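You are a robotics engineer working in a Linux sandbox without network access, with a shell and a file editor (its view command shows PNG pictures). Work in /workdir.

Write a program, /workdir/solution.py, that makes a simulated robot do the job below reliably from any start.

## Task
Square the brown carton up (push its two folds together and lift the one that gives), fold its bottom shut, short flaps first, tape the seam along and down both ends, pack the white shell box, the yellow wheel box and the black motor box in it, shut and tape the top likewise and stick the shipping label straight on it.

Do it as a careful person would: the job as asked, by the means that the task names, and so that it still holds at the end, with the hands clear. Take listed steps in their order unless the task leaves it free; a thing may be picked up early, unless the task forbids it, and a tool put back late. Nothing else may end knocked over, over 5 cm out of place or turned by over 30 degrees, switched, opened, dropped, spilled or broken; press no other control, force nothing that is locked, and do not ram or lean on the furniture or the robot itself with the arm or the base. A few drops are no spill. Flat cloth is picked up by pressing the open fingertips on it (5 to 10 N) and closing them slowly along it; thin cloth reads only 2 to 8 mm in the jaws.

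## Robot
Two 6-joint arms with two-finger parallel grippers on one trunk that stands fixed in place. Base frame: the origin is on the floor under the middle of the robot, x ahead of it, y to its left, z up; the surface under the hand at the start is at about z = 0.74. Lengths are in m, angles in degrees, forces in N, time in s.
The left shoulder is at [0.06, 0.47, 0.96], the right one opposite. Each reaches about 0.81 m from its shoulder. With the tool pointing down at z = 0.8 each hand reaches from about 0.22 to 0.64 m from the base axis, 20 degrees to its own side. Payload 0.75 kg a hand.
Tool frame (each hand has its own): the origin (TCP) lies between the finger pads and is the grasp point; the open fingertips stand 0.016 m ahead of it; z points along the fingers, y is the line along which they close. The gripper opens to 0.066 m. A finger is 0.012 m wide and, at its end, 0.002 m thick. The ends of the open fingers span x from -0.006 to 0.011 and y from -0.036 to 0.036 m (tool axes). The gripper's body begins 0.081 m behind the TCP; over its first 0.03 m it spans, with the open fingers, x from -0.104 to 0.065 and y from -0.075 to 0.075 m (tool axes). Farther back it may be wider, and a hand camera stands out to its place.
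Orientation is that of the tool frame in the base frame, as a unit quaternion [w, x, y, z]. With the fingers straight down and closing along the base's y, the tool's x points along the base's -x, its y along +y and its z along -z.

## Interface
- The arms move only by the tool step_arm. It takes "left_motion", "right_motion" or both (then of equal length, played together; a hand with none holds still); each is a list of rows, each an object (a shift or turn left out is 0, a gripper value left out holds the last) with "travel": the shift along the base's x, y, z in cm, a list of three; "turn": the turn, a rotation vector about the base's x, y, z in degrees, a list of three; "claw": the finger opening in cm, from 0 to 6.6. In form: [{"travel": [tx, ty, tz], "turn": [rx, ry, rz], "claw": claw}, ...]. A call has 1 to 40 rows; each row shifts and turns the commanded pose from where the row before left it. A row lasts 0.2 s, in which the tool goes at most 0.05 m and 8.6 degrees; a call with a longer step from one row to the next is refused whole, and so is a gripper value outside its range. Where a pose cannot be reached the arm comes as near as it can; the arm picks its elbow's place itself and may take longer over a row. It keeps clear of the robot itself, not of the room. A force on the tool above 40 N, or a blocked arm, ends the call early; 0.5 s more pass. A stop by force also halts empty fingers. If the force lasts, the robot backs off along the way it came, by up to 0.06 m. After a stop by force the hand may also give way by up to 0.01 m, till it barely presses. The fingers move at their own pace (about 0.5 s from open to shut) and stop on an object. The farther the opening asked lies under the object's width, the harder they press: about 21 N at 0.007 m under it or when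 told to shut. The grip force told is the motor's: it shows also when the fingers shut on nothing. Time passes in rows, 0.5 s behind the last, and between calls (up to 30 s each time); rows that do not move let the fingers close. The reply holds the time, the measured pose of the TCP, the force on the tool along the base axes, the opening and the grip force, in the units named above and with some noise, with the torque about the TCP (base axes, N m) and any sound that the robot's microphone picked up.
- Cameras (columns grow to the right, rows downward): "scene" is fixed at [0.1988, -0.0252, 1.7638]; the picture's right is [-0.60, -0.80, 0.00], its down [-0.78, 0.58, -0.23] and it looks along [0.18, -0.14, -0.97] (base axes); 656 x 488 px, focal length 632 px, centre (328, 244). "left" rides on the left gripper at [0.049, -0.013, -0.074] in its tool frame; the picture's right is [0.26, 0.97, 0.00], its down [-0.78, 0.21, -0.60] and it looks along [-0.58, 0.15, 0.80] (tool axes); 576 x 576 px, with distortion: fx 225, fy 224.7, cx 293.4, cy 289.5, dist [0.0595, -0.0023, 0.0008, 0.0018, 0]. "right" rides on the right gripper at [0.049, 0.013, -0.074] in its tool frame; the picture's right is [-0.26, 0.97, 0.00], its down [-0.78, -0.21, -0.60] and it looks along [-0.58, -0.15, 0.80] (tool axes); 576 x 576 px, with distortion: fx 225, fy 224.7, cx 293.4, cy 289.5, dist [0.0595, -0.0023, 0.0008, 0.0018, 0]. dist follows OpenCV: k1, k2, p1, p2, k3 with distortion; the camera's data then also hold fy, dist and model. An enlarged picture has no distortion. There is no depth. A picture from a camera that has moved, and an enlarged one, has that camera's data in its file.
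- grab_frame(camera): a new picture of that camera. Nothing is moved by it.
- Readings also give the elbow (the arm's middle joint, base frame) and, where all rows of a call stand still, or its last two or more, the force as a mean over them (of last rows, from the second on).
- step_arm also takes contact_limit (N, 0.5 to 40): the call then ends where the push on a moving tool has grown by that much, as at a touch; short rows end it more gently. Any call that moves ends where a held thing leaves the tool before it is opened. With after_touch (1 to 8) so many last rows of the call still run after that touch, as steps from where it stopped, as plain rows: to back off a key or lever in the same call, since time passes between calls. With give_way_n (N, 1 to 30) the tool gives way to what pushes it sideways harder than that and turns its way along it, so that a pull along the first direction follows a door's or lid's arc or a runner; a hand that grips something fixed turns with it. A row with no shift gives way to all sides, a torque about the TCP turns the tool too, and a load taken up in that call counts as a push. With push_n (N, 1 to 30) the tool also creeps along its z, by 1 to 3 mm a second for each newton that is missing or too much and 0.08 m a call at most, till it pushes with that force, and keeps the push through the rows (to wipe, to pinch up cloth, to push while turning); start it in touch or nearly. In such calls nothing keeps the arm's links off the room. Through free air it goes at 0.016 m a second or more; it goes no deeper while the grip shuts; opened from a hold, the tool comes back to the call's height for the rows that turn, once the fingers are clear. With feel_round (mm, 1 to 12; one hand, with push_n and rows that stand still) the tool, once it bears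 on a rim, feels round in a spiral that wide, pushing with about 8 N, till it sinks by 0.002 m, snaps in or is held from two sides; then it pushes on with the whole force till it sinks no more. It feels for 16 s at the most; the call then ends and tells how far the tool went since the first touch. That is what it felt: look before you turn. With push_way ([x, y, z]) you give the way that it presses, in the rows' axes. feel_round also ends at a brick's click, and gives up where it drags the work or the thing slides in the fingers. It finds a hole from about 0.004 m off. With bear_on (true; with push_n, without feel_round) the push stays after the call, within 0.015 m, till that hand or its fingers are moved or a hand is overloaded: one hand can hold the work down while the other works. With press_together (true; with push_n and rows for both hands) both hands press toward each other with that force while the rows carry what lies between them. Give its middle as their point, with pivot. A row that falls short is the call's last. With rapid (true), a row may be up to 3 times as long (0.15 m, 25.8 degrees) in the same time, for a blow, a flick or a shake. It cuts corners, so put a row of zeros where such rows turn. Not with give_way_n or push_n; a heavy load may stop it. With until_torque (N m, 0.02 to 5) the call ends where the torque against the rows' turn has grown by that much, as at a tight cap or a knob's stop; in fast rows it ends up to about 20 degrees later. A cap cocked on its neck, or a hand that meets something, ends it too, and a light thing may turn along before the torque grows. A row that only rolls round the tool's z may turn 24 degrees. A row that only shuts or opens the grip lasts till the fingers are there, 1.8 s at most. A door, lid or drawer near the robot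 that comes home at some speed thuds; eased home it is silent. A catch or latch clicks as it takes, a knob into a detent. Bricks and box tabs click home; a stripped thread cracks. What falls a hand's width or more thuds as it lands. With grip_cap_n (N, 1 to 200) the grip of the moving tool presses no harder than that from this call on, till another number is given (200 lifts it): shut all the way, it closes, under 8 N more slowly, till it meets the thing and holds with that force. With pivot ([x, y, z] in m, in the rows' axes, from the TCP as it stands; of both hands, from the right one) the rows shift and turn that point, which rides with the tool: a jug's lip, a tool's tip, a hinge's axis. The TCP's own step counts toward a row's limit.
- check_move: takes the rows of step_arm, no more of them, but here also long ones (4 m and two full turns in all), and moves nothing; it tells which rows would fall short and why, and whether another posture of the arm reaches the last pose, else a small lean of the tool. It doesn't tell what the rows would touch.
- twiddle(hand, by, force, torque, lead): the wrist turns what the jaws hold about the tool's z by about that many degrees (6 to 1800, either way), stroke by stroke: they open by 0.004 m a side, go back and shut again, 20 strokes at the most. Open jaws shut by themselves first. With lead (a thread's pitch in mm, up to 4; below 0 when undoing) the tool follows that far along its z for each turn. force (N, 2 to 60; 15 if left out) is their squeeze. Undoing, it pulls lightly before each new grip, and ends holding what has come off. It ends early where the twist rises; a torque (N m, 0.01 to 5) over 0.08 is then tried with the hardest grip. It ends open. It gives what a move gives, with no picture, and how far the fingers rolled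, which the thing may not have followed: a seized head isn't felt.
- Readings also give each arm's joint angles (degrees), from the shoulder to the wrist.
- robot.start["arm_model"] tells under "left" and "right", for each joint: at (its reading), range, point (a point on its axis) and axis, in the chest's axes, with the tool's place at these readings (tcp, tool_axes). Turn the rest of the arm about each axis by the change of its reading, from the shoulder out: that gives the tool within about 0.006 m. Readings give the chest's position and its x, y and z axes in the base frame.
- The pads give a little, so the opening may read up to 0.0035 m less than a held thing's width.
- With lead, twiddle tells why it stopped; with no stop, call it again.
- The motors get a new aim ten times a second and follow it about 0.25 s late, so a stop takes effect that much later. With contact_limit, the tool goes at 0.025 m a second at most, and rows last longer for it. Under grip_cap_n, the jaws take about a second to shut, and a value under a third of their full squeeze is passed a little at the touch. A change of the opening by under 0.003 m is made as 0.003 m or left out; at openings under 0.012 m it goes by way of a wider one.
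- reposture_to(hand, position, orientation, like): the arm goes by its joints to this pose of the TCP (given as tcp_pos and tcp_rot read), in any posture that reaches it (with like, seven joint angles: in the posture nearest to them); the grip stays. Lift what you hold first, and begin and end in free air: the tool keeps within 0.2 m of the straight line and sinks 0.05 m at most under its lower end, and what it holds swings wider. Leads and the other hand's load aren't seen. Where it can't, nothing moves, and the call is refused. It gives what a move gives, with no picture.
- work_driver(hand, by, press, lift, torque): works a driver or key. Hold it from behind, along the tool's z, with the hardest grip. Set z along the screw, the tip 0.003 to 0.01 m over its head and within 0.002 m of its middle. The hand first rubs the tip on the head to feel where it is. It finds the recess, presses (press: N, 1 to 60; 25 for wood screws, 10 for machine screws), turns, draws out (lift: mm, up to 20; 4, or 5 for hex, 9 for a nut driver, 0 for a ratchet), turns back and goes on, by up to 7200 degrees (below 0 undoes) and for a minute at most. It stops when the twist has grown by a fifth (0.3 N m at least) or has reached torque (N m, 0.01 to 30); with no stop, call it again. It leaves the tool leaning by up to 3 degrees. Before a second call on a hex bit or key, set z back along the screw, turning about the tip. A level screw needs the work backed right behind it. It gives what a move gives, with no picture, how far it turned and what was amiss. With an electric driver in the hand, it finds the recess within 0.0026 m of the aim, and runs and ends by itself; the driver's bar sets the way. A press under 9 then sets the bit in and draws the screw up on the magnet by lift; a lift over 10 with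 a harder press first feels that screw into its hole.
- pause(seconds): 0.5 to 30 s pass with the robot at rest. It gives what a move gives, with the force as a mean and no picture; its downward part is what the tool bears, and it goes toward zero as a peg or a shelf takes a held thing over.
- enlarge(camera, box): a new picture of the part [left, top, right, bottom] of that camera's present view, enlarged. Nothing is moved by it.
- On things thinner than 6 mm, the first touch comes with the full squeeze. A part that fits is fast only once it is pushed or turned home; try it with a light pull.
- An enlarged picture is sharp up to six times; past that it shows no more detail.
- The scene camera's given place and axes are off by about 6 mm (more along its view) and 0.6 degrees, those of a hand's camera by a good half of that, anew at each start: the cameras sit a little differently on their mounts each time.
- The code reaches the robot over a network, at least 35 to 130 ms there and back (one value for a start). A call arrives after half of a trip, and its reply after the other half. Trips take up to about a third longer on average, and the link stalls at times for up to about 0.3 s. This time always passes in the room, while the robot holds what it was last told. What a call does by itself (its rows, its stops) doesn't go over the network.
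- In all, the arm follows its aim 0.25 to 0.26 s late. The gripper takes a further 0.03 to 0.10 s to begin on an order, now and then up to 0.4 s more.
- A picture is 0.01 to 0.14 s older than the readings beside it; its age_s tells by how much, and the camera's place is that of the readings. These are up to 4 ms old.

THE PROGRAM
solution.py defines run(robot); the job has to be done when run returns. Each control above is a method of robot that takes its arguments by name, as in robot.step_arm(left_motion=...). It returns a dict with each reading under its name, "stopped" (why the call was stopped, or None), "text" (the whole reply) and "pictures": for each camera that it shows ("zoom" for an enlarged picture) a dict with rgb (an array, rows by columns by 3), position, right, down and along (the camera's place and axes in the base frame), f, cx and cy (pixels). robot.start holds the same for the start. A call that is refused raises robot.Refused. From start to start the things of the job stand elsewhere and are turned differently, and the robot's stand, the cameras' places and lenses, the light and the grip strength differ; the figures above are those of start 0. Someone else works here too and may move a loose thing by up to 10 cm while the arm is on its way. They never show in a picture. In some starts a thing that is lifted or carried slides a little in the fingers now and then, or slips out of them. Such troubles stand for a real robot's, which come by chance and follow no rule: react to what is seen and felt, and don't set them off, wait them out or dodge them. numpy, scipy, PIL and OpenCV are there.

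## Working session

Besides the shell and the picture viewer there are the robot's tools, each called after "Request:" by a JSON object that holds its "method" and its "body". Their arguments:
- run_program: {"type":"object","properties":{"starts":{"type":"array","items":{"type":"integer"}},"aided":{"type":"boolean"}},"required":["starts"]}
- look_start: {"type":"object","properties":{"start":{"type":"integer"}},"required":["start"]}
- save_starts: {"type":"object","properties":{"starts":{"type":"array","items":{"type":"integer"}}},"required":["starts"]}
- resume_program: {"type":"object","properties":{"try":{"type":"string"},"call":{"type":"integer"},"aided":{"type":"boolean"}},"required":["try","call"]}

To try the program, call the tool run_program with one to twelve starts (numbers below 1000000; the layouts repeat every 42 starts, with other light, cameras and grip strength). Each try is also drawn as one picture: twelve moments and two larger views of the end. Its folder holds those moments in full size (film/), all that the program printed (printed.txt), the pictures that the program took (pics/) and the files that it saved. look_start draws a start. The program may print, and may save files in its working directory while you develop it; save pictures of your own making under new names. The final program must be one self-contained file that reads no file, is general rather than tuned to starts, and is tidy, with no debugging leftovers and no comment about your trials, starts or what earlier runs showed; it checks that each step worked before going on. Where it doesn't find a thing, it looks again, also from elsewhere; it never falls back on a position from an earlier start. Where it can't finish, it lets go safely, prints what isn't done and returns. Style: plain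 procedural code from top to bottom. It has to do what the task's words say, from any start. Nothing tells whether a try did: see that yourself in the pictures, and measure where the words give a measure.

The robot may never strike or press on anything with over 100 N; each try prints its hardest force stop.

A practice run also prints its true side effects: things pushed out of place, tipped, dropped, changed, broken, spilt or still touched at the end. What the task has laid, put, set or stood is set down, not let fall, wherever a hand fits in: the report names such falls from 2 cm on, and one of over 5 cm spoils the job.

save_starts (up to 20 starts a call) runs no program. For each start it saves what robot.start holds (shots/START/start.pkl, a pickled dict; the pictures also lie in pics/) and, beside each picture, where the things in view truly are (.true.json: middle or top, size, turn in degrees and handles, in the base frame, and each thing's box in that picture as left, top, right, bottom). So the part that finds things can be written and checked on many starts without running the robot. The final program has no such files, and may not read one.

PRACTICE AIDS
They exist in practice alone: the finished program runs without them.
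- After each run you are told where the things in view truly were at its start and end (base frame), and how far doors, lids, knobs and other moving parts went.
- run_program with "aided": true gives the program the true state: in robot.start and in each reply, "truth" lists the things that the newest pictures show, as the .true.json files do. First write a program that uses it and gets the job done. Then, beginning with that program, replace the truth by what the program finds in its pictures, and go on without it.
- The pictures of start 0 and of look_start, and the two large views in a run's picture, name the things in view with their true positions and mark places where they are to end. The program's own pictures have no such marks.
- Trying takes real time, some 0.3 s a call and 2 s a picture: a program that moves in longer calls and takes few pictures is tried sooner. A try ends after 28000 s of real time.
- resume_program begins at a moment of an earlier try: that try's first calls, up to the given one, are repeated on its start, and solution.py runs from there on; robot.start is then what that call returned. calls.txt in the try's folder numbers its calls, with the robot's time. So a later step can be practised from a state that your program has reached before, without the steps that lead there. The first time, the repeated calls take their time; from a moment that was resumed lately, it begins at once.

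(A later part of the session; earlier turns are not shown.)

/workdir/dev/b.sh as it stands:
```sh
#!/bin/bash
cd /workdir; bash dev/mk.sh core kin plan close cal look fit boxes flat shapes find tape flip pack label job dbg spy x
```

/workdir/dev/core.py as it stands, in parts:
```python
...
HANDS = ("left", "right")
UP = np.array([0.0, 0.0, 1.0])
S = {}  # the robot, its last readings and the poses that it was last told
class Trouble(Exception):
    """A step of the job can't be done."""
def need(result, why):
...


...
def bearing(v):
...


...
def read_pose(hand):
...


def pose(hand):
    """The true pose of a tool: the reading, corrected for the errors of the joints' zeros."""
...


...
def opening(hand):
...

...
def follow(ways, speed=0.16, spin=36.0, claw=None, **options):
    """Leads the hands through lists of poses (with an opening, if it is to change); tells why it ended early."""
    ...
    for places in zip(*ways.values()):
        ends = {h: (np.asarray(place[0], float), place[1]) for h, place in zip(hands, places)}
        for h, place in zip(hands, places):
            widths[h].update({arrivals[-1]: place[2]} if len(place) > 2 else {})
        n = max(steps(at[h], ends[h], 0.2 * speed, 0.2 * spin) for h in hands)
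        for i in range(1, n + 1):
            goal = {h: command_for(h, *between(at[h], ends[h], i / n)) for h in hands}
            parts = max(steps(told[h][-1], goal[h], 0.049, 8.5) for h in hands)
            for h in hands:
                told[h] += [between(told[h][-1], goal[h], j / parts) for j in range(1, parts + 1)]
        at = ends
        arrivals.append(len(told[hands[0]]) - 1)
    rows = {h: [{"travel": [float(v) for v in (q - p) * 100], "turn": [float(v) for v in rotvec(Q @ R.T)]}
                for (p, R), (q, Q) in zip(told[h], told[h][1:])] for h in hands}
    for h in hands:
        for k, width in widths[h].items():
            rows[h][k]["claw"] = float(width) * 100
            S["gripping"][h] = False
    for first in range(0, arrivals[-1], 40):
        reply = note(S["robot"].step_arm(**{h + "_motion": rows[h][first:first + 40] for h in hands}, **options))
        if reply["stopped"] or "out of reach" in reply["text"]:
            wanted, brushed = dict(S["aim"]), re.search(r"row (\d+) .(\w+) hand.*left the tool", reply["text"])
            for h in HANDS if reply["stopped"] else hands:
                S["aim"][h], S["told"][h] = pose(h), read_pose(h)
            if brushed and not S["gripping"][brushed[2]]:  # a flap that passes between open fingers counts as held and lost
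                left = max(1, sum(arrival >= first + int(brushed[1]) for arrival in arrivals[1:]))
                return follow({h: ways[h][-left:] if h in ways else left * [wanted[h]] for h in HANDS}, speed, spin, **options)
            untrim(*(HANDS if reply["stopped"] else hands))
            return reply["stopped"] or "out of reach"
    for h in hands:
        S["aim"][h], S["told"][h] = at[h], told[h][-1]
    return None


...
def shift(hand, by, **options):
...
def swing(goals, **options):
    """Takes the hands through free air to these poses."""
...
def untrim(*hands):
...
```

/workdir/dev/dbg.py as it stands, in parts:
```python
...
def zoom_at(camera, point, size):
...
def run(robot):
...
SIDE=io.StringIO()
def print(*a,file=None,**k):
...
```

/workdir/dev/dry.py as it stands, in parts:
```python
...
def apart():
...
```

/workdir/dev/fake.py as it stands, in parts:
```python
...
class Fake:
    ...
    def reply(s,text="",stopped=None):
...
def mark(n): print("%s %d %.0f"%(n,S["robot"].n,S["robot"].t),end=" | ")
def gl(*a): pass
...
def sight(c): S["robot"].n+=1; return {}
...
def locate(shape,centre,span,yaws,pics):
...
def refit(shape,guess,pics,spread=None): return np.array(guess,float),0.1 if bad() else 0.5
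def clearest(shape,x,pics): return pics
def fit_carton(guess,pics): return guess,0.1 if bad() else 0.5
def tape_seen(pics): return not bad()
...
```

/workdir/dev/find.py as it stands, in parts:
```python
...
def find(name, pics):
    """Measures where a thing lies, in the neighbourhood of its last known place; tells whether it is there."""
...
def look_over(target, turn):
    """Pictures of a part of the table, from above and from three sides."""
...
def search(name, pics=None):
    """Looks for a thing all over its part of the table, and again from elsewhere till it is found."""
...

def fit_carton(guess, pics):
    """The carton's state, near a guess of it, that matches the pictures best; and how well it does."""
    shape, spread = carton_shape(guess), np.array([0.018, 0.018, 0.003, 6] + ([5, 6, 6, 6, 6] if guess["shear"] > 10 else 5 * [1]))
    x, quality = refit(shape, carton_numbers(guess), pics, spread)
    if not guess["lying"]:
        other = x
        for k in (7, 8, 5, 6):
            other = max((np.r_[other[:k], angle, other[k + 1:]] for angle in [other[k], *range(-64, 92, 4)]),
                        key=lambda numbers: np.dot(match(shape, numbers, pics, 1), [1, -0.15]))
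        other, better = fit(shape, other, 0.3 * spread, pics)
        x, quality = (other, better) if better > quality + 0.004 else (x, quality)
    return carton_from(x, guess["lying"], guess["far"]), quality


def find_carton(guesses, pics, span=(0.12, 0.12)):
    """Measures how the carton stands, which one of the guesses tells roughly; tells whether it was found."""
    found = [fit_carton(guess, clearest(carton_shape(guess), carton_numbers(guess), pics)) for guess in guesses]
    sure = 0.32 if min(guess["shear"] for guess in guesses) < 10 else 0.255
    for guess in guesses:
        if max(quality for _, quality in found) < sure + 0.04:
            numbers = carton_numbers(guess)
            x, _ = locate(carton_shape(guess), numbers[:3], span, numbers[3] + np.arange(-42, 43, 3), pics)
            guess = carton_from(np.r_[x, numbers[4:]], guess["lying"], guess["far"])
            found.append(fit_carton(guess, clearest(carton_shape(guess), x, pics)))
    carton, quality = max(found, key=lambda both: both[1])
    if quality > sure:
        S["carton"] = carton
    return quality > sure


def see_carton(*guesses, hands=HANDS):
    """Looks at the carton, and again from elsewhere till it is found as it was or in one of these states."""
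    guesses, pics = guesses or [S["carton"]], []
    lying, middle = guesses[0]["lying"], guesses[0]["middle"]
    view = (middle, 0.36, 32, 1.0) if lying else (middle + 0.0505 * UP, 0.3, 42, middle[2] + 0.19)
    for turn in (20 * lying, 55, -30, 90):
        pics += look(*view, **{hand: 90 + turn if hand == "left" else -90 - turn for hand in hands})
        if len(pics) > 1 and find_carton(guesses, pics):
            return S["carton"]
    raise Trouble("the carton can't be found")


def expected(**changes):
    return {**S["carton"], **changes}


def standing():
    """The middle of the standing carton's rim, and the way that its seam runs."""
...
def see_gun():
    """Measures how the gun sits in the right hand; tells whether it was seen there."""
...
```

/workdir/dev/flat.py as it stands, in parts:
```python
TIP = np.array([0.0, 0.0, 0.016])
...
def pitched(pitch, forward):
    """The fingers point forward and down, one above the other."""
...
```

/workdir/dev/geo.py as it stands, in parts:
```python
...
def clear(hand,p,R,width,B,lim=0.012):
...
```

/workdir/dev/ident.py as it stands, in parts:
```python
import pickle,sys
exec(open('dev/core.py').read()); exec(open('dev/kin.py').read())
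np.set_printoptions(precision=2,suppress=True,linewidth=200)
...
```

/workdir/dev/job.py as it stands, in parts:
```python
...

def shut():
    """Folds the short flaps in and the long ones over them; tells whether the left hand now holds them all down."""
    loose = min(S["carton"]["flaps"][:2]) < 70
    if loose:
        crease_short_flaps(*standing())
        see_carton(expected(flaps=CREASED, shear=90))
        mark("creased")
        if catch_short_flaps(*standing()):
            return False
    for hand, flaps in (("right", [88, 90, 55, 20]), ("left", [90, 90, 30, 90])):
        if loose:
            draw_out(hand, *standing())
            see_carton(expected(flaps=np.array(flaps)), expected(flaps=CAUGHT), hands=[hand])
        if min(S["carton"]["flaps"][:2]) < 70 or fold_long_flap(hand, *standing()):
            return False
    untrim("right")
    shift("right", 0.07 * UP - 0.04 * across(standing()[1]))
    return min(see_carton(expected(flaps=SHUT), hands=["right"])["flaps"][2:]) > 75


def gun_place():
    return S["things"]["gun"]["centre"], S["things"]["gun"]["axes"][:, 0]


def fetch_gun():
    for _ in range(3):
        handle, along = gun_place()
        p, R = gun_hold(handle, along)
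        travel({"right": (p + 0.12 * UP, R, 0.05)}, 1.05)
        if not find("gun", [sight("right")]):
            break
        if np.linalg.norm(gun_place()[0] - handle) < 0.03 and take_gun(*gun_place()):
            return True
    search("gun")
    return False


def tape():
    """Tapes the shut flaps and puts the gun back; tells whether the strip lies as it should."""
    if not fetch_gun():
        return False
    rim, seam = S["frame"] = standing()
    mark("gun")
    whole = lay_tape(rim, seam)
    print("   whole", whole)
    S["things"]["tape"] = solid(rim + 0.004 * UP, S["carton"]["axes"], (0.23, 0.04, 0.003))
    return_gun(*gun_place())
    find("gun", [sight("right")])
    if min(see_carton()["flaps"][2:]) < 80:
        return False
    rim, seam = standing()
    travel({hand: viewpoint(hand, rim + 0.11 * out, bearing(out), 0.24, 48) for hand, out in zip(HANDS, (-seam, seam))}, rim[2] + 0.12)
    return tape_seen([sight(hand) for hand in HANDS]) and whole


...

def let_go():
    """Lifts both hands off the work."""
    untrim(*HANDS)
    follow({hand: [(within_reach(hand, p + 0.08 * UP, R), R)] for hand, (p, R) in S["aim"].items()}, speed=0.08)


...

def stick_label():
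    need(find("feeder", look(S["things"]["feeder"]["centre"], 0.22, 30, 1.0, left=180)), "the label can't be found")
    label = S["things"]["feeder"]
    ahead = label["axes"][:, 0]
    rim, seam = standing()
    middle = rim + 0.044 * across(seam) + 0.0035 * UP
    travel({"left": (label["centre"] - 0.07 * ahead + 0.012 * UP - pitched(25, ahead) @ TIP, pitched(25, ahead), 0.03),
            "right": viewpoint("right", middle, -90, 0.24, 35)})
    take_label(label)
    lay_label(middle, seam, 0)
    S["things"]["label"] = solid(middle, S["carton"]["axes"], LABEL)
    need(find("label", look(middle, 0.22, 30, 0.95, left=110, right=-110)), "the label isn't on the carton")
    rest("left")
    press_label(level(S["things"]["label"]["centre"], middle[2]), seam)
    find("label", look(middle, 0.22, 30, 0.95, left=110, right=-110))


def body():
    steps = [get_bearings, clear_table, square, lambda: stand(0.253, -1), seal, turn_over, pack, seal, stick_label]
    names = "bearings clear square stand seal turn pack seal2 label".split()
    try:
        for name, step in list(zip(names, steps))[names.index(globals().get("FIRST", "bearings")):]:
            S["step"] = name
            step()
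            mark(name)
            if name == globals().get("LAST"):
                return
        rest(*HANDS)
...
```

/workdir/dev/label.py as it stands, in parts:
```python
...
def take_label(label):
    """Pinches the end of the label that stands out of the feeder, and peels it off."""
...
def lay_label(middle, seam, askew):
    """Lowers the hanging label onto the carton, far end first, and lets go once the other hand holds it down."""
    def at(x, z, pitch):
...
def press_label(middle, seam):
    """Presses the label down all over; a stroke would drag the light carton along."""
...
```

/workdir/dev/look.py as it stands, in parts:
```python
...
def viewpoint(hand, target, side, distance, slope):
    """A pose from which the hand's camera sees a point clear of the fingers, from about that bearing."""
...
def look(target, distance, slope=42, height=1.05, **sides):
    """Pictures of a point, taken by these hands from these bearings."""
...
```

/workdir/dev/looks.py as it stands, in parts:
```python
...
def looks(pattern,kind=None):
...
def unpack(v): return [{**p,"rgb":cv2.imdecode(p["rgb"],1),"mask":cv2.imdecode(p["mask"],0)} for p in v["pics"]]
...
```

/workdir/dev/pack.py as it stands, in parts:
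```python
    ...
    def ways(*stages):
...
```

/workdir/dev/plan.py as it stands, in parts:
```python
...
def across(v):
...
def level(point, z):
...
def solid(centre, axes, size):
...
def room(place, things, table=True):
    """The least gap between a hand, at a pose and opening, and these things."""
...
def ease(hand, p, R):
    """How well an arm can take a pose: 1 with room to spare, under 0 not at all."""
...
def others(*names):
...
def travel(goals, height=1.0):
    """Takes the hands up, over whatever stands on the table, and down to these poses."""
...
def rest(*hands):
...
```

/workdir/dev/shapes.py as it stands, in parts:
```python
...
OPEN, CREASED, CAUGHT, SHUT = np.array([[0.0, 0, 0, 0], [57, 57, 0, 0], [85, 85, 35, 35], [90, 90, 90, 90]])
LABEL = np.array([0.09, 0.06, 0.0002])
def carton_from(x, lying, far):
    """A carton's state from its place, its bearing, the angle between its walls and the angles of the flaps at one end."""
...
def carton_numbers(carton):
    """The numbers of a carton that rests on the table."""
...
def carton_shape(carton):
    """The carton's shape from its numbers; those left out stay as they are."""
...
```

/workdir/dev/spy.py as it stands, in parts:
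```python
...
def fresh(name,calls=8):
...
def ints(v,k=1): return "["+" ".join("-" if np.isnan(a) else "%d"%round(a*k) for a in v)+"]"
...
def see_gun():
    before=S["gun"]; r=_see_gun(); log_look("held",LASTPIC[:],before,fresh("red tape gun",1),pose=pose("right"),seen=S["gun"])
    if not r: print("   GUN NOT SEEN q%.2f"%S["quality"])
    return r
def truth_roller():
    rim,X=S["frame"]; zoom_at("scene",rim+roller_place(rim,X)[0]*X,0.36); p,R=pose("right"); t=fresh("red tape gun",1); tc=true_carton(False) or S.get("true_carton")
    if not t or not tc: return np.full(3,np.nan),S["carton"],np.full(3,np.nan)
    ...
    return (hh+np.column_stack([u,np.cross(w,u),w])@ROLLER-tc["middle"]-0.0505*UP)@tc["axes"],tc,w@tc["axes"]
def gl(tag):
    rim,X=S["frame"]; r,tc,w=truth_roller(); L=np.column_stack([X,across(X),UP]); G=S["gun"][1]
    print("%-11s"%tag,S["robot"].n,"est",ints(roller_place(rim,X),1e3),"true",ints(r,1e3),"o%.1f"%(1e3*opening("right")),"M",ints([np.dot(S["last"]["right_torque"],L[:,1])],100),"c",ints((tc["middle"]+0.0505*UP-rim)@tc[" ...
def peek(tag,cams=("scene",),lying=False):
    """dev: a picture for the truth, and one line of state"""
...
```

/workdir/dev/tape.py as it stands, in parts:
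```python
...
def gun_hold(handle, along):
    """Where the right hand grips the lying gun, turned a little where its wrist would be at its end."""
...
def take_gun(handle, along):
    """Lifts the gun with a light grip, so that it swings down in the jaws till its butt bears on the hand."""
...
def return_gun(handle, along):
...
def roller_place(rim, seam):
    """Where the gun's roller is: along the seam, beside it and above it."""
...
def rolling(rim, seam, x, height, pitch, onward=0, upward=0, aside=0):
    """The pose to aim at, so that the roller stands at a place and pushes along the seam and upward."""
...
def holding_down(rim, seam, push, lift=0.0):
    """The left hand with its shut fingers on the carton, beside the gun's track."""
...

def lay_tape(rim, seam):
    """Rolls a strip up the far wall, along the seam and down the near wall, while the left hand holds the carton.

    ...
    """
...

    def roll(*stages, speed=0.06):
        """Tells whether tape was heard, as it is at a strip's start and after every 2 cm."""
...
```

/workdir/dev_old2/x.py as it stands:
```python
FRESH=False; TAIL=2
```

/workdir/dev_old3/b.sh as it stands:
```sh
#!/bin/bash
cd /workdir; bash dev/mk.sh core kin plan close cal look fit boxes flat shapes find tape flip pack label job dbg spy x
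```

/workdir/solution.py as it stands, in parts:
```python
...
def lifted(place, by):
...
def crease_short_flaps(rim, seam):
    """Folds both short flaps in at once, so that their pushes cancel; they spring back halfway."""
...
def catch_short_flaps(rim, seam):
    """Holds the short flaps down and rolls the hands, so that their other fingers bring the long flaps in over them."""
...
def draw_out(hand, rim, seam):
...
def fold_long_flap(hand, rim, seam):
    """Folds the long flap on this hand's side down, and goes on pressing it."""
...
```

```bash
cd /workdir; f(){ sed -n "/MARK gun call $2/,/MARK down/p" runs/121_start$1/side.txt | cut -c1-100 | sed 's/  */ /g; s/ c \[.*\]//' | head -$3; }; f 0 403 24; f 0 575 40;  f 16 414 24
```

```text
## MARK gun call 403 t=686.3
50 -78
145,-45,0 408 est [148 5 -31] true [148 4 -27] o22.0 M [-35] 
137,-45,0 411 est [138 3 -51] true [138 4 -42] o22.0 M [-10] 
131,-45,0 414 est [131 1 -47] true [132 2 -40] o22.0 M [-10] 
125,-48,2 416 est [124 0 -47] true [126 2 -44] o22.0 M [-37] 
125,-50,3 418 est [123 0 -47] true [125 2 -44] o22.0 M [-42] 
125,-51,4 420 est [123 0 -47] true [126 1 -44] o22.0 M [-64] rip
130,-45,0 422 est [132 0 -37] true [135 3 -35] o22.0 M [-24] 
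131,-11,0 425 est [133 -2 -9] true [131 0 5] o22.0 M [-35] 
125,-14,2 427 est [127 0 -14] true [125 0 0] o22.0 M [-37] rip
130,-11,0 429 est [131 -2 -5] true [128 -2 9] o22.0 M [-33] 
102,18,0 431 est [107 5 26] true [95 5 35] o22.0 M [12] 
98,14,12 434 est [127 -13 4] true [118 -10 7] o22.0 M [-34] rip
70,14,12 437 est [101 -6 6] true [117 -7 10] o23.6 M [-98] 
45,14,12 440 est [54 6 6] true [37 -14 14] o22.4 M [10] 
 !! call 444 heard: snap, rip
5,14,11 445 est [10 26 12] true [-9 18 16] o22.0 M [17] rip snap
-40,14,11 448 est [-32 18 13] true [-37 15 16] o22.0 M [4] rip snap
-80,14,11 451 est [-69 5 14] true [-75 2 16] o22.0 M [5] rip snap
-120,12,8 455 est [-123 1 9] true [-129 -3 12] o22.0 M [22] rip snap
-130,-4,0 457 est [-129 9 15] true [-136 5 -3] o22.0 M [41] snap
-128,-4,0 460 est [-127 2 5] true [-131 -7 -3] o22.4 M [27] snap
-128,-4,0 463 est [-127 1 3] true [-131 -6 -6] o22.4 M [41] snap
## MARK gun call 575 t=990.5
50 -78
145,-45,0 580 est [148 0 -31] true [149 0 -24] o22.0 M [-33] 
137,-45,0 583 est [139 -1 -50] true [140 0 -47] o22.0 M [-10] 
131,-45,0 586 est [132 0 -46] true [134 2 -38] o22.0 M [-16] 
125,-48,2 588 est [122 1 -47] true [125 1 -40] o22.0 M [-30] 
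125,-50,3 590 est [120 0 -47] true [125 -2 -40] o22.0 M [-27] 
125,-51,4 592 est [117 0 -46] true [124 0 -38] o22.0 M [-22] 
125,-52,5 594 est [115 1 -46] true [125 -1 -39] o22.0 M [-30] 
125,-54,6 596 est [111 0 -45] true [124 0 -38] o22.0 M [-27] 
125,-56,7 598 est [108 0 -45] true [124 0 -36] o22.0 M [-30] 
125,-57,8 600 est [104 0 -44] true [124 -2 -36] o22.0 M [-27] 
125,-58,9 602 est [102 1 -43] true [125 -1 -36] o22.0 M [-35] 
130,-45,0 604 est [132 0 -37] true [155 -3 -32] o22.0 M [-22] 
131,-11,0 607 est [133 -1 -12] true [155 -5 -6] o22.0 M [-33] 
125,-14,2 609 est [122 1 -12] true [144 -3 -6] o22.0 M [-14] 
125,-16,3 611 est [121 2 -11] true [142 -1 -6] o22.0 M [-29] 
125,-17,4 613 est [116 0 -12] true [138 -1 -5] o22.0 M [-16] 
125,-18,5 615 est [115 1 -10] true [136 0 -4] o22.0 M [-31] 
125,-20,6 617 est [112 1 -11] true [134 -1 -4] o22.0 M [-19] 
125,-22,7 619 est [109 0 -9] true [131 -2 -2] o22.0 M [-27] 
125,-23,8 621 est [106 0 -9] true [128 -3 -3] o22.0 M [-32] 
125,-24,9 623 est [102 -1 -6] true [125 -3 -1] o22.0 M [-22] 
130,-11,0 625 est [134 -1 -5] true [158 -5 0] o22.0 M [-24] 
102,18,0 627 est [104 1 22] true [121 -2 27] o22.0 M [14] 
98,14,12 630 est [112 -16 -4] true [126 -20 0] o22.0 M [18] 
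70,14,12 633 est [76 -4 -3] true [120 -15 0] o22.0 M [10] 
45,14,12 636 est [51 -2 -4] true [120 -11 0] o22.0 M [4] 
5,14,11 641 est [26 1 3] true [118 -9 8] o23.6 M [-56] rip
 !! call 643 heard: snap
-40,14,11 644 est [-35 2 7] true [20 -56 19] o22.0 M [21] snap
-80,14,11 647 est [-78 41 8] true [0 -7 20] o22.0 M [3] rip snap
 GUN NOT SEEN q0.29
-120,12,8 651 est [-126 14 6] true [-51 -34 19] o22.0 M [21] snap
-130,-4,0 653 est [-127 22 14] true [-62 -27 14] o22.0 M [-3] snap
-128,-4,0 656 est [-124 38 -2] true [-50 -9 17] o22.4 M [-40] snap
-128,-4,0 659 est [-123 47 -8] true [-44 -13 17] o25.1 M [-112] snap
-125,-8,4 661 est [-114 49 -11] true [-34 -9 17] o25.5 M [-103] rip snap
-125,-12,4 663 est [-113 48 -12] true [-34 -9 16] o25.5 M [-102] snap
-125,-15,4 665 est [-112 48 -18] true [-32 -7 15] o26.2 M [-103] snap
## MARK gun call 414 t=749.7
46 -70
145,-45,0 419 est [148 6 -34] true [146 6 -28] o21.7 M [-33] 
137,-45,0 422 est [140 0 -51] true [138 3 -41] o21.7 M [-10] 
131,-45,0 425 est [132 1 -47] true [131 3 -40] o21.7 M [-13] 
125,-48,2 427 est [125 1 -46] true [126 3 -39] o22.0 M [-39] 
125,-50,3 429 est [124 1 -47] true [125 3 -40] o22.0 M [-53] rip
130,-45,0 431 est [131 0 -37] true [132 3 -32] o21.7 M [-12] 
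131,-11,0 434 est [133 1 -10] true [132 4 0] o21.7 M [-32] 
125,-14,2 436 est [126 2 -12] true [124 5 -4] o21.7 M [-37] 
125,-16,3 438 est [126 2 -12] true [124 5 -4] o21.7 M [-62] 
125,-17,4 440 est [124 2 -11] true [125 6 -6] o22.0 M [-71] rip
130,-11,0 442 est [131 1 -5] true [131 3 0] o22.0 M [-19] 
102,18,0 444 est [106 6 21] true [101 8 26] o22.0 M [16] 
98,14,12 447 est [128 -15 1] true [120 -12 7] o22.0 M [-43] rip
70,14,12 450 est [99 -3 6] true [116 -8 10] o23.6 M [-80] 
 !! call 452 heard: snap, rip
45,14,12 453 est [53 7 7] true [23 -8 15] o22.0 M [21] snap rip
5,14,11 458 est [12 16 10] true [6 10 14] o22.0 M [8] snap rip
-40,14,11 461 est [-31 10 11] true [-36 7 14] o22.0 M [-6] snap rip
-80,14,11 464 est [-71 2 11] true [-75 0 14] o22.0 M [11] snap rip
-120,12,8 468 est [-124 -1 5] true [-127 -2 6] o22.0 M [30] snap rip
-130,-4,0 470 est [-128 6 10] true [-131 4 9] o22.0 M [46] snap
-128,-4,0 473 est [-127 2 -5] true [-132 -2 -9] o22.0 M [16] snap
```

```bash
cd /workdir; python3 - <<'E'
s=open('dev/core.py').read()
old=s[s.index('''        if reply["stopped"] or "out of reach" in reply["text"]:'''):s.index('''    for h in hands:
        S["aim"][h], S["told"][h] = at[h], told[h][-1]''')]
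new='''        if reply["stopped"] or "out of reach" in reply["text"]:
            idle = {h: S["aim"][h] for h in HANDS if h not in hands and reply["stopped"]}
            for h in [*hands, *idle]:
                S["aim"][h], S["told"][h] = pose(h), read_pose(h)
            brushed = re.search(r"row (\\d+) .(\\w+) hand.*left the tool", reply["text"])
            if brushed and not S["gripping"][brushed[2]]:  # a flap that passes between open fingers counts as held and lost
                left = max(1, sum(arrival >= first + int(brushed[1]) for arrival in arrivals[1:]))
                return follow({h: ways[h][-left:] if h in ways else left * [idle[h]] for h in HANDS}, speed, spin, **options)
            untrim(*hands)
            if idle and not options:  # a stop also takes the push off the hand that holds the work
                follow({h: [place] for h, place in idle.items()}, contact_limit=30)
            return reply["stopped"] or "out of reach"
'''
s=s.replace(old,new)
open('dev/core.py','w').write(s)

s=open('dev/tape.py').read()
a=s.index('def lay_tape(rim, seam):')
s=s[:a]+'''def roll(rim, seam, *stages, speed=0.06):
    """Leads the roller through these stages; tells whether tape was heard, as it is at a strip's start and after every 2 cm."""
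    S["heard"].discard("rip")
    follow({"right": [rolling(rim, seam, *stage) for stage in stages]}, speed=speed)
    gl("%.0f,%.0f" % (1000 * stages[-1][0], 1000 * stages[-1][1]) + ",%.0f" % max(np.abs(stages[-1][3:5] or [0])))
    return "rip" in S["heard"]


def pried():
    """How far the gun has levered the jaws apart."""
    return opening("right") - S["snug"]


def steer(rim, seam, height=None):
    """Checks the gun and the strip, and trims the roller onto the seam and to a height."""
    need(pried() > -0.004, "the gun has slipped")
    need(pried() < 0.0015 and see_gun(), "the gun has turned in the jaws")
    need("snap" not in S["heard"], "the strip has torn")
    _, y, z = roller_place(rim, seam)
    S["trim"]["right"] = S["trim"]["right"] - 0.7 * y * across(seam) - (0 if height is None else 0.8 * (z - height)) * UP


def flattest(rim, seam, x, pitches):
    """The first of these pitches at which the hand has reach and room."""
    places = [rolling(rim, seam, x, -0.05, pitch) for pitch in pitches]
    return next((pitch for pitch, (p, R) in zip(pitches, places) if ease("right", p, R) > 0.25
                 and room((p, R, S["snug"]), others("gun", "roll")) > 0.012), pitches[-1])


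def tape_far_end(rim, seam):
    """Presses the tape on low and high on the wall; the roller slides down as it presses, which levers the gun least."""
    swing({"right": rolling(rim, seam, 0.17, 0.0, 20, aside=-0.05)})
    see_gun()
    untrim("right")
    pitch = flattest(rim, seam, 0.14, range(50, 33, -4))
    print(pitch)
    roll(rim, seam, (0.145, -0.045, pitch))
    steer(rim, seam, -0.045)
    roll(rim, seam, (0.137, -0.045, pitch))
    for height in (-0.045, -0.01):
        steer(rim, seam, height if height < -0.04 else None)
        roll(rim, seam, (0.131, height, pitch))
        for push in range(2, 10):
            if roll(rim, seam, (0.125, height - 0.0015 * push, pitch, -push, -0.25 * push), speed=0.03) or pried() > 0.0007:
                break
        roll(rim, seam, (0.13, height, pitch))
    untrim("right")
    roll(rim, seam, (0.128, 0.018, pitch - 4))


def tape_top(rim, seam):
    """Rolls along the seam; the left hand makes way and holds the carton beside the track."""
    for x in (0.087, 0.075):
        untrim("right")
        roll(rim, seam, (0.112, 0.026, 30), (x + 0.012, 0.024, 16), (x + 0.008, 0.02, 2))
        steer(rim, seam, 0.019)
        roll(rim, seam, (x + 0.005, 0.014, -2, 0, -7), (x, 0.014, -5, 0, -11))
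        if roller_place(rim, seam)[0] < 0.116:
            break
    S["trim"]["right"][2] = 0
    for x in (0.066, 0.045):
        steer(rim, seam)
        roll(rim, seam, (x, 0.014, -8, 0, -12))
    untrim("left")
    follow({"left": [lifted(S["aim"]["left"], 0.025 * UP), lifted(S["aim"]["left"], 0.04 * UP + 0.06 * across(seam))]})
    follow({"left": [holding_down(rim, seam, 0, 0.03), holding_down(rim, seam, 0, 0.01), holding_down(rim, seam, 11)]}, speed=0.08)
    for x in (0.005, -0.04, -0.08):
        steer(rim, seam)
        roll(rim, seam, (x, 0.014, -8, 0, -11))
    follow({"left": [holding_down(rim, seam, 17)]})
    steer(rim, seam)
    roll(rim, seam, (-0.11, 0.014, -10, 0, -10), (-0.12, 0.012, -14, 0, -8), speed=0.03)


def tape_near_end(rim, seam):
    """Slides down the wall and presses ever harder, till the jaws begin to give and the tape is heard to run."""
    pitch = flattest(rim, seam, -0.13, range(-78, -55, 2))
    print(pitch)
    roll(rim, seam, (-0.126, 0.008, -25, 0, -3), *[(-0.13, -0.004, turn) for turn in np.linspace(-35, pitch, 4)])
    for _ in range(2):
        steer(rim, seam, -0.004)
        roll(rim, seam, (-0.128, -0.004, pitch))
    push, silent, loose = 4, 6, pried()
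    for height in np.arange(-0.008, -0.052, -0.0035):
        need(pried() < 0.002, "the gun has turned in the jaws")
        need(height < -0.04 or "snap" not in S["heard"], "the strip has torn")
        silent = 0 if roll(rim, seam, (-0.125, height, pitch, push, -0.25 * push, 0.0007 * push), speed=0.03) else silent + 1
        push += push < 12 and pried() < (0.0007 if silent > 6 else loose + 0.00015)
    mark("down")
    untrim("right")
    roll(rim, seam, (-0.14, -0.05, pitch + 7), (-0.15, -0.045, -50), (-0.165, -0.04, -35), (-0.18, -0.03, -20))
    see_gun()


def lay_tape(rim, seam):
    """Lays a strip up the far wall, along the seam and down the near wall; tells whether it ran through in one piece.

    The tape takes at about 5 N, bridges up to 5 cm and is cut where the gun is drawn farther away.
    """
    S["heard"].clear()
    S["snug"], whole = opening("right"), True
    try:
        for part in (tape_far_end, tape_top, tape_near_end):
            part(rim, seam)
    except Trouble as why:
        print(f"Taping broken off: {why}.")
        whole = False
    x, _, height = roller_place(rim, seam)
    x += 0.015 * np.sign(x) * (abs(x) > 0.105)
    pitch = np.clip(200 * x, -20, 20)
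    untrim("right")
    roll(rim, seam, (x, height, pitch), (x, 0.07, pitch), (0.55 * x, 0.1, 0, 0, 0, -0.12))
    untrim("left")
    shift("left", 0.06 * UP)
    return whole
'''
open('dev/tape.py','w').write(s)

s=open('dev/find.py').read()
old=s[s.index('def fit_carton(guess, pics):'):s.index('def expected(')]
new='''def fit_carton(guess, pics):
    """The carton's state, near a guess of it, that matches the pictures best; and how well it does."""
    shape, spread = carton_shape(guess), np.array([0.018, 0.018, 0.003, 6, 5, *np.where(guess["flaps"] < 89, 7, 2)])
    if guess["shear"] < 10:
        spread[4:] = 1
    x, quality = refit(shape, carton_numbers(guess), clearest(shape, carton_numbers(guess), pics), spread)
    return carton_from(x, guess["lying"], guess["far"]), quality


def find_carton(guesses, pics, span=(0.12, 0.12)):
    """Measures how the carton stands, which one of the guesses tells roughly, likeliest first; tells whether it was found."""
    doubts = [0] + [0.03] * len(guesses[1:])
    found = [(*fit_carton(guess, pics), doubt) for guess, doubt in zip(guesses, doubts)]
    sure = 0.32 if min(guess["shear"] for guess in guesses) < 10 else 0.255
    for guess, doubt in zip(guesses, doubts):
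        if max(quality - doubt for _, quality, doubt in found) < sure + 0.04:
            numbers = carton_numbers(guess)
            x, _ = locate(carton_shape(guess), numbers[:3], span, numbers[3] + np.arange(-42, 43, 3), pics)
            found.append((*fit_carton(carton_from(np.r_[x, numbers[4:]], guess["lying"], guess["far"]), pics), doubt))
    carton, quality, _ = max(found, key=lambda one: one[1] - one[2])
    if quality > sure:
        S["carton"] = carton
    return quality > sure


def look_at_carton(carton, turn, hands=HANDS):
    middle = carton["middle"]
    view = (middle, 0.36, 32, 1.0) if carton["lying"] else (middle + 0.0505 * UP, 0.3, 42, middle[2] + 0.19)
    return look(*view, **{hand: 90 + turn if hand == "left" else -90 - turn for hand in hands})


def spot_carton(*guesses, hands=HANDS):
    """Looks at the carton, and again from elsewhere; tells whether it was found in one of these states."""
    pics = []
    for turn in (20 * guesses[0]["lying"], 55, -30):
        pics += look_at_carton(guesses[0], turn, hands)
        if len(pics) > 1 and find_carton(guesses, pics):
            return True
    return False


def see_carton(*guesses):
    """The carton, found as it was or in one of these states: where it is expected, or else anywhere."""
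    guesses = guesses or [S["carton"]]
    for turn in (0, 40):
        if spot_carton(*guesses) or find_carton(guesses, look_over(guesses[0]["middle"], turn), (0.2, 0.2)):
            return S["carton"]
    raise Trouble("the carton can't be found")


'''
s=s.replace(old,new)
open('dev/find.py','w').write(s)

s=open('dev/job.py').read()
a=s.index("def shut():"); b=s.index("def gun_place():")
s=s[:a]+'''def with_flaps(*angles):
    return [expected(flaps=np.array(flaps, float)) for flaps in angles]


def shut():
    """Folds the short flaps in and the long ones over them; tells whether the left hand now holds them all down."""
    loose = min(S["carton"]["flaps"][:2]) < 70
    if loose:
        crease_short_flaps(*standing())
        see_carton(expected(flaps=CREASED, shear=90))
        mark("creased")
        catch_short_flaps(*standing())
    for hand, states in (("right", ([88, 95, 56, 22], [85, 85, 25, 25])), ("left", ([90, 90, 24, 90],))):
        if loose:
            draw_out(hand, *standing())
            spot_carton(*with_flaps(*states), hands=[hand])
        fold_long_flap(hand, *standing())
    untrim("right")
    shift("right", 0.07 * UP - 0.04 * across(standing()[1]))
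    return spot_carton(*with_flaps(SHUT, [90, 90, 90, 45]), hands=["right"]) and min(S["carton"]["flaps"]) > 75


'''+s[b:]
a=s.index('''    S["things"]["tape"] = solid'''); b=s.index("def let_go():")
s=s[:a]+'''    S["things"]["tape"] = solid(rim + 0.003 * UP, S["carton"]["axes"], (0.23, 0.04, 0.006))
    return_gun(*gun_place())
    find("gun", [sight("right")])
    pics = look_at_carton(S["carton"], 0)
    if not (whole and find_carton(with_flaps(SHUT), pics)):
        return False
    rim, seam = standing()
    travel({hand: viewpoint(hand, rim + 0.11 * out, bearing(out), 0.24, 48) for hand, out in zip(HANDS, (-seam, seam))}, rim[2] + 0.12)
    return tape_seen(pics + [sight(hand) for hand in HANDS])


def seal():
    for _ in range(4):
        if shut():
            mark("shut")
            if tape():
                del S["things"]["tape"]
                return
        let_go()
        see_carton(*with_flaps(SHUT, CAUGHT, CREASED))
    raise Trouble("the carton doesn't stay shut")


'''+s[b:]
open('dev/job.py','w').write(s)

s=open('dev/spy.py').read()
s=s.replace('''def gl(tag):
''','''def gl(tag):
    if not globals().get("ZOOM"):
        rim,X=S["frame"]; print("%-11s"%tag,S["robot"].n,"est",ints(roller_place(rim,X),1e3),"o%.1f"%(1e3*opening("right")),"M",ints([np.dot(S["last"]["right_torque"],across(X))],100)," ".join(S["heard"]-{"heard"}),file=SIDE); return
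''')
s=s.replace('''    if not r: print("   GUN NOT SEEN''','''    if "frame" in S and fresh("red tape gun",1): print("     seen",ints(roller_place(*S["frame"]),1e3),"true",ints(truth_roller(False)[0],1e3),file=SIDE)
    if not r: print("   GUN NOT SEEN''')
s=s.replace('''def truth_roller():
    rim,X=S["frame"]; zoom_at("scene",rim+roller_place(rim,X)[0]*X,0.36); p,R''','''def truth_roller(zoom=True):
    rim,X=S["frame"]
    if zoom: zoom_at("scene",rim+roller_place(rim,X)[0]*X,0.36)
    p,R''')
open('dev/spy.py','w').write(s)
E
grep -n "see_carton(.*hands" dev/job.py; grep -n "options" dev/*.py | grep -v "def \|fake\|dry" | cut -c1-150; timeout 500 python3 dev/fake.py 2>&1 | tail
```

```text
dev/boxes.py:53:        plan = plan_move(name, goals, **options)
dev/calt.py:3:np.set_printoptions(precision=2, suppress=True, linewidth=200)
dev/core.py:160:        reply = note(S["robot"].step_arm(**{h + "_motion": rows[h][first:first + 40] for h in hands}, **options))
dev/core.py:168:                return follow({h: ways[h][-left:] if h in ways else left * [idle[h]] for h in HANDS}, speed, spin, **options)
dev/core.py:170:            if idle and not options:  # a stop also takes the push off the hand that holds the work
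dev/core.py:186:    return follow({hand: [(p, R)]}, claw=None if claw is None else {hand: claw}, **options)
dev/core.py:190:    return go(hand, S["aim"][hand][0] + np.asarray(by, float), **options)
dev/core.py:195:    note(S["robot"].step_arm(**{hand + "_motion": [{"claw": width * 100}, {}, {}, {}]}, **options))
dev/core.py:265:    stopped = go(hand, p, R, **options)
dev/core.py:286:    stopped = follow({h: swing_way(h, S["aim"][h], goal[:2]) for h, goal in goals.items()}, claw=claw, **options)
dev/core.py:295:        stopped = follow({h: [place] for h, place in zip(ways, places)}, **options)
dev/dbg.py:2:np.set_printoptions(precision=3, suppress=True, linewidth=200)
dev/geo.py:4:np.set_printoptions(precision=3, suppress=True, linewidth=200)
dev/ident.py:3:np.set_printoptions(precision=2,suppress=True,linewidth=200)
dev/ik.py:3:np.set_printoptions(precision=3, suppress=True, linewidth=200)
dev/job.py:22:        plan = take_box(name, goals, **options)
dev/pt.py:4:np.set_printoptions(precision=3,suppress=True,linewidth=200)
dev/tools.py:5:np.set_printoptions(precision=4, suppress=True, linewidth=200)
bearings 6 0 | clear 36 50 |    goal [ 0.375 -0.165  0.74 ] -91 1.0
placed 49 74 | square 64 114 | stand 76 142 | creased 82 152 | shut 126 204 | gun 136 229 | 50
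-78
down 186 276 |    whole True
seal 204 319 | laid 213 348 | turn 225 372 | pack 282 482 | creased 288 491 | shut 332 546 | gun 342 571 | 50
-68
down 392 618 |    whole True
seal2 410 659 | label 438 737 | 
calls 440 t 741 cpu 5
```

```bash
cd /workdir; python3 - <<'E'
s=open('dev/job.py').read()
a=s.index("def fetch_gun():"); b=s.index("def tape():")
s=s[:a]+'''def fetch_gun():
    for _ in range(3):
        handle, along = gun_place()
        p, R = gun_hold(handle, along)
        travel({"right": (p + 0.12 * UP, R, 0.05)}, 1.05)
        if not find("gun", [sight("right")]):
            break
        if "home" not in S or np.linalg.norm(gun_place()[0] - S["home"][0]) > 0.035:
            S["home"] = gun_place()
        if np.linalg.norm(gun_place()[0] - handle) < 0.03 and take_gun(*gun_place()):
            return True
    search("gun")
    return False


'''+s[b:]
s=s.replace("    return_gun(*gun_place())\n","    return_gun(*S[\"home\"])\n")
a=s.index("def stick_label():"); b=s.index("def body():")
s=s[:a]+'''def fetch_label(middle):
    for _ in range(4):
        if not find("feeder", look(S["things"]["feeder"]["centre"], 0.22, 30, 1.0, left=180)):
            search("feeder")
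            continue
        label = S["things"]["feeder"]
        R = pitched(25, label["axes"][:, 0])
        travel({"left": (label["centre"] - 0.07 * label["axes"][:, 0] + 0.012 * UP - R @ TIP, R, 0.03),
                "right": viewpoint("right", middle, -90, 0.24, 35)})
        if find("feeder", [sight("left")]) and np.linalg.norm(S["things"]["feeder"]["centre"] - label["centre"]) < 0.012:
            return take_label(label)
    raise Trouble("the label can't be taken")


def label_seen(middle):
    return any(find("label", look(middle, 0.22, 30, 0.95, left=side, right=-side)) for side in (110, 60))


def stick_label():
    for _ in range(3):
        rim, seam = standing()
        middle = rim + 0.044 * across(seam) + 0.0035 * UP
        fetch_label(middle)
        lay_label(middle, seam, 0)
        S["things"]["label"] = solid(middle, S["carton"]["axes"], LABEL)
        if label_seen(middle):
            rest("left")
            press_label(level(S["things"]["label"]["centre"], middle[2]), seam)
            return need(label_seen(middle), "the label has come off")
        see_carton()
    raise Trouble("the label doesn't stay on the carton")


'''+s[b:]
open('dev/job.py','w').write(s)
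E
timeout 500 python3 dev/fake.py 2>&1 | tail -2; bash dev/b.sh; cat > /tmp/a.py <<'E'
exec(open('/workdir/dev/pt.py').read())
flipped=lambda h:False
import sys
for run in sys.argv[1:]:
  for v in looks(run,"carton"):
    g=v["guess"][0]; t=v["true"]
    if g["lying"] or t is None or len(v["pics"])>2 or np.nanmax(t["flaps"][2:])<80: continue
    S["things"]=v["things"]; pics=unpack(v)
    if "tape" in S["things"]: S["things"]["tape"]["centre"][2]-=0.001; S["things"]["tape"]["size"][2]=0.006
    q=[fit_carton({**g,"flaps":np.array(f,float)},pics)[1] for f in (SHUT,[90,90,90,45],[90,90,45,90],CAUGHT,CREASED)]
    print(run[4:],v["call"],ints(t["flaps"]),"T" if "tape" in S["things"] else "",ints(q,100),end="\n",flush=True)
E
(timeout 100 python3 /tmp/a.py 121_start19 > /tmp/o1.txt 2>&1 &  timeout 100 python3 /tmp/a.py 121_start5 > /tmp/o2.txt 2>&1; wait); paste /tmp/o1.txt /tmp/o2.txt | cut -c1-130
```

```text
seal2 410 659 | label 439 737 | 
calls 441 t 741 cpu 7
start19 204 [90 90 32 90]  [38 25 43 31 19]	start5 182 [90 90 31 90]  [29 24 36 28 26]
start19 219 [90 90 89 90]  [43 34 34 28 29]	start5 198 [90 90 89 90]  [43 34 34 31 30]
start19 342 [90 90 90 90] T [34 31 29 25 23]	start5 322 [90 90 90 90] T [38 32 28 26 24]
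start19 351 [90 90 90 90] T [34 31 29 26 24]	start5 499 [90 90 17 90]  [38 29 32 31 24]
start19 376 [90 90 90 90] T [38 34 32 32 28]	start5 515 [90 90 90 90]  [45 35 35 30 30]
start19 381 [90 90 90 90] T [30 29 27 25 22]	start5 635 [90 90 90 90] T [39 31 27 28 23]
start19 407 [90 90 90 90] T [37 34 31 28 27]	start5 645 [90 90 90 90] T [39 32 30 28 25]
start19 413 [90 90 90 90] T [30 27 26 24 22]	start5 671 [90 90 90 90] T [39 36 31 32 28]
start19 438 [90 90 90 90] T [34 31 28 29 25]	start5 677 [90 90 90 90] T [39 30 33 26 25]
start19 444 [90 90 90 90] T [31 29 27 24 23]	start5 701 [90 90 90 90] T [39 34 30 31 27]
	start5 707 [90 90 90 90] T [37 31 28 24 24]
	start5 733 [90 90 90 90] T [36 37 28 31 27]
	start5 739 [90 90 90 90] T [33 30 27 26 24]
```

```bash
cd /workdir; cat dev/x.py; cat > dev/mon.sh <<'E'
#!/bin/bash
for i in $(seq 1 ${1:-60}); do echo "$(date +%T) $(free -m | awk '/Mem/{print $3}')MB $(top -bn2 -d 5 | awk '/^top/{n++} n==2 && $9+0>3 {printf "%s:%s:%s ", $12,$9,$6}')"; sleep 55; done > /tmp/mon.txt
E
chmod +x dev/mon.sh; (setsid nohup dev/mon.sh 60 >/dev/null 2>&1 &)
```

```text
TAIL=2
```

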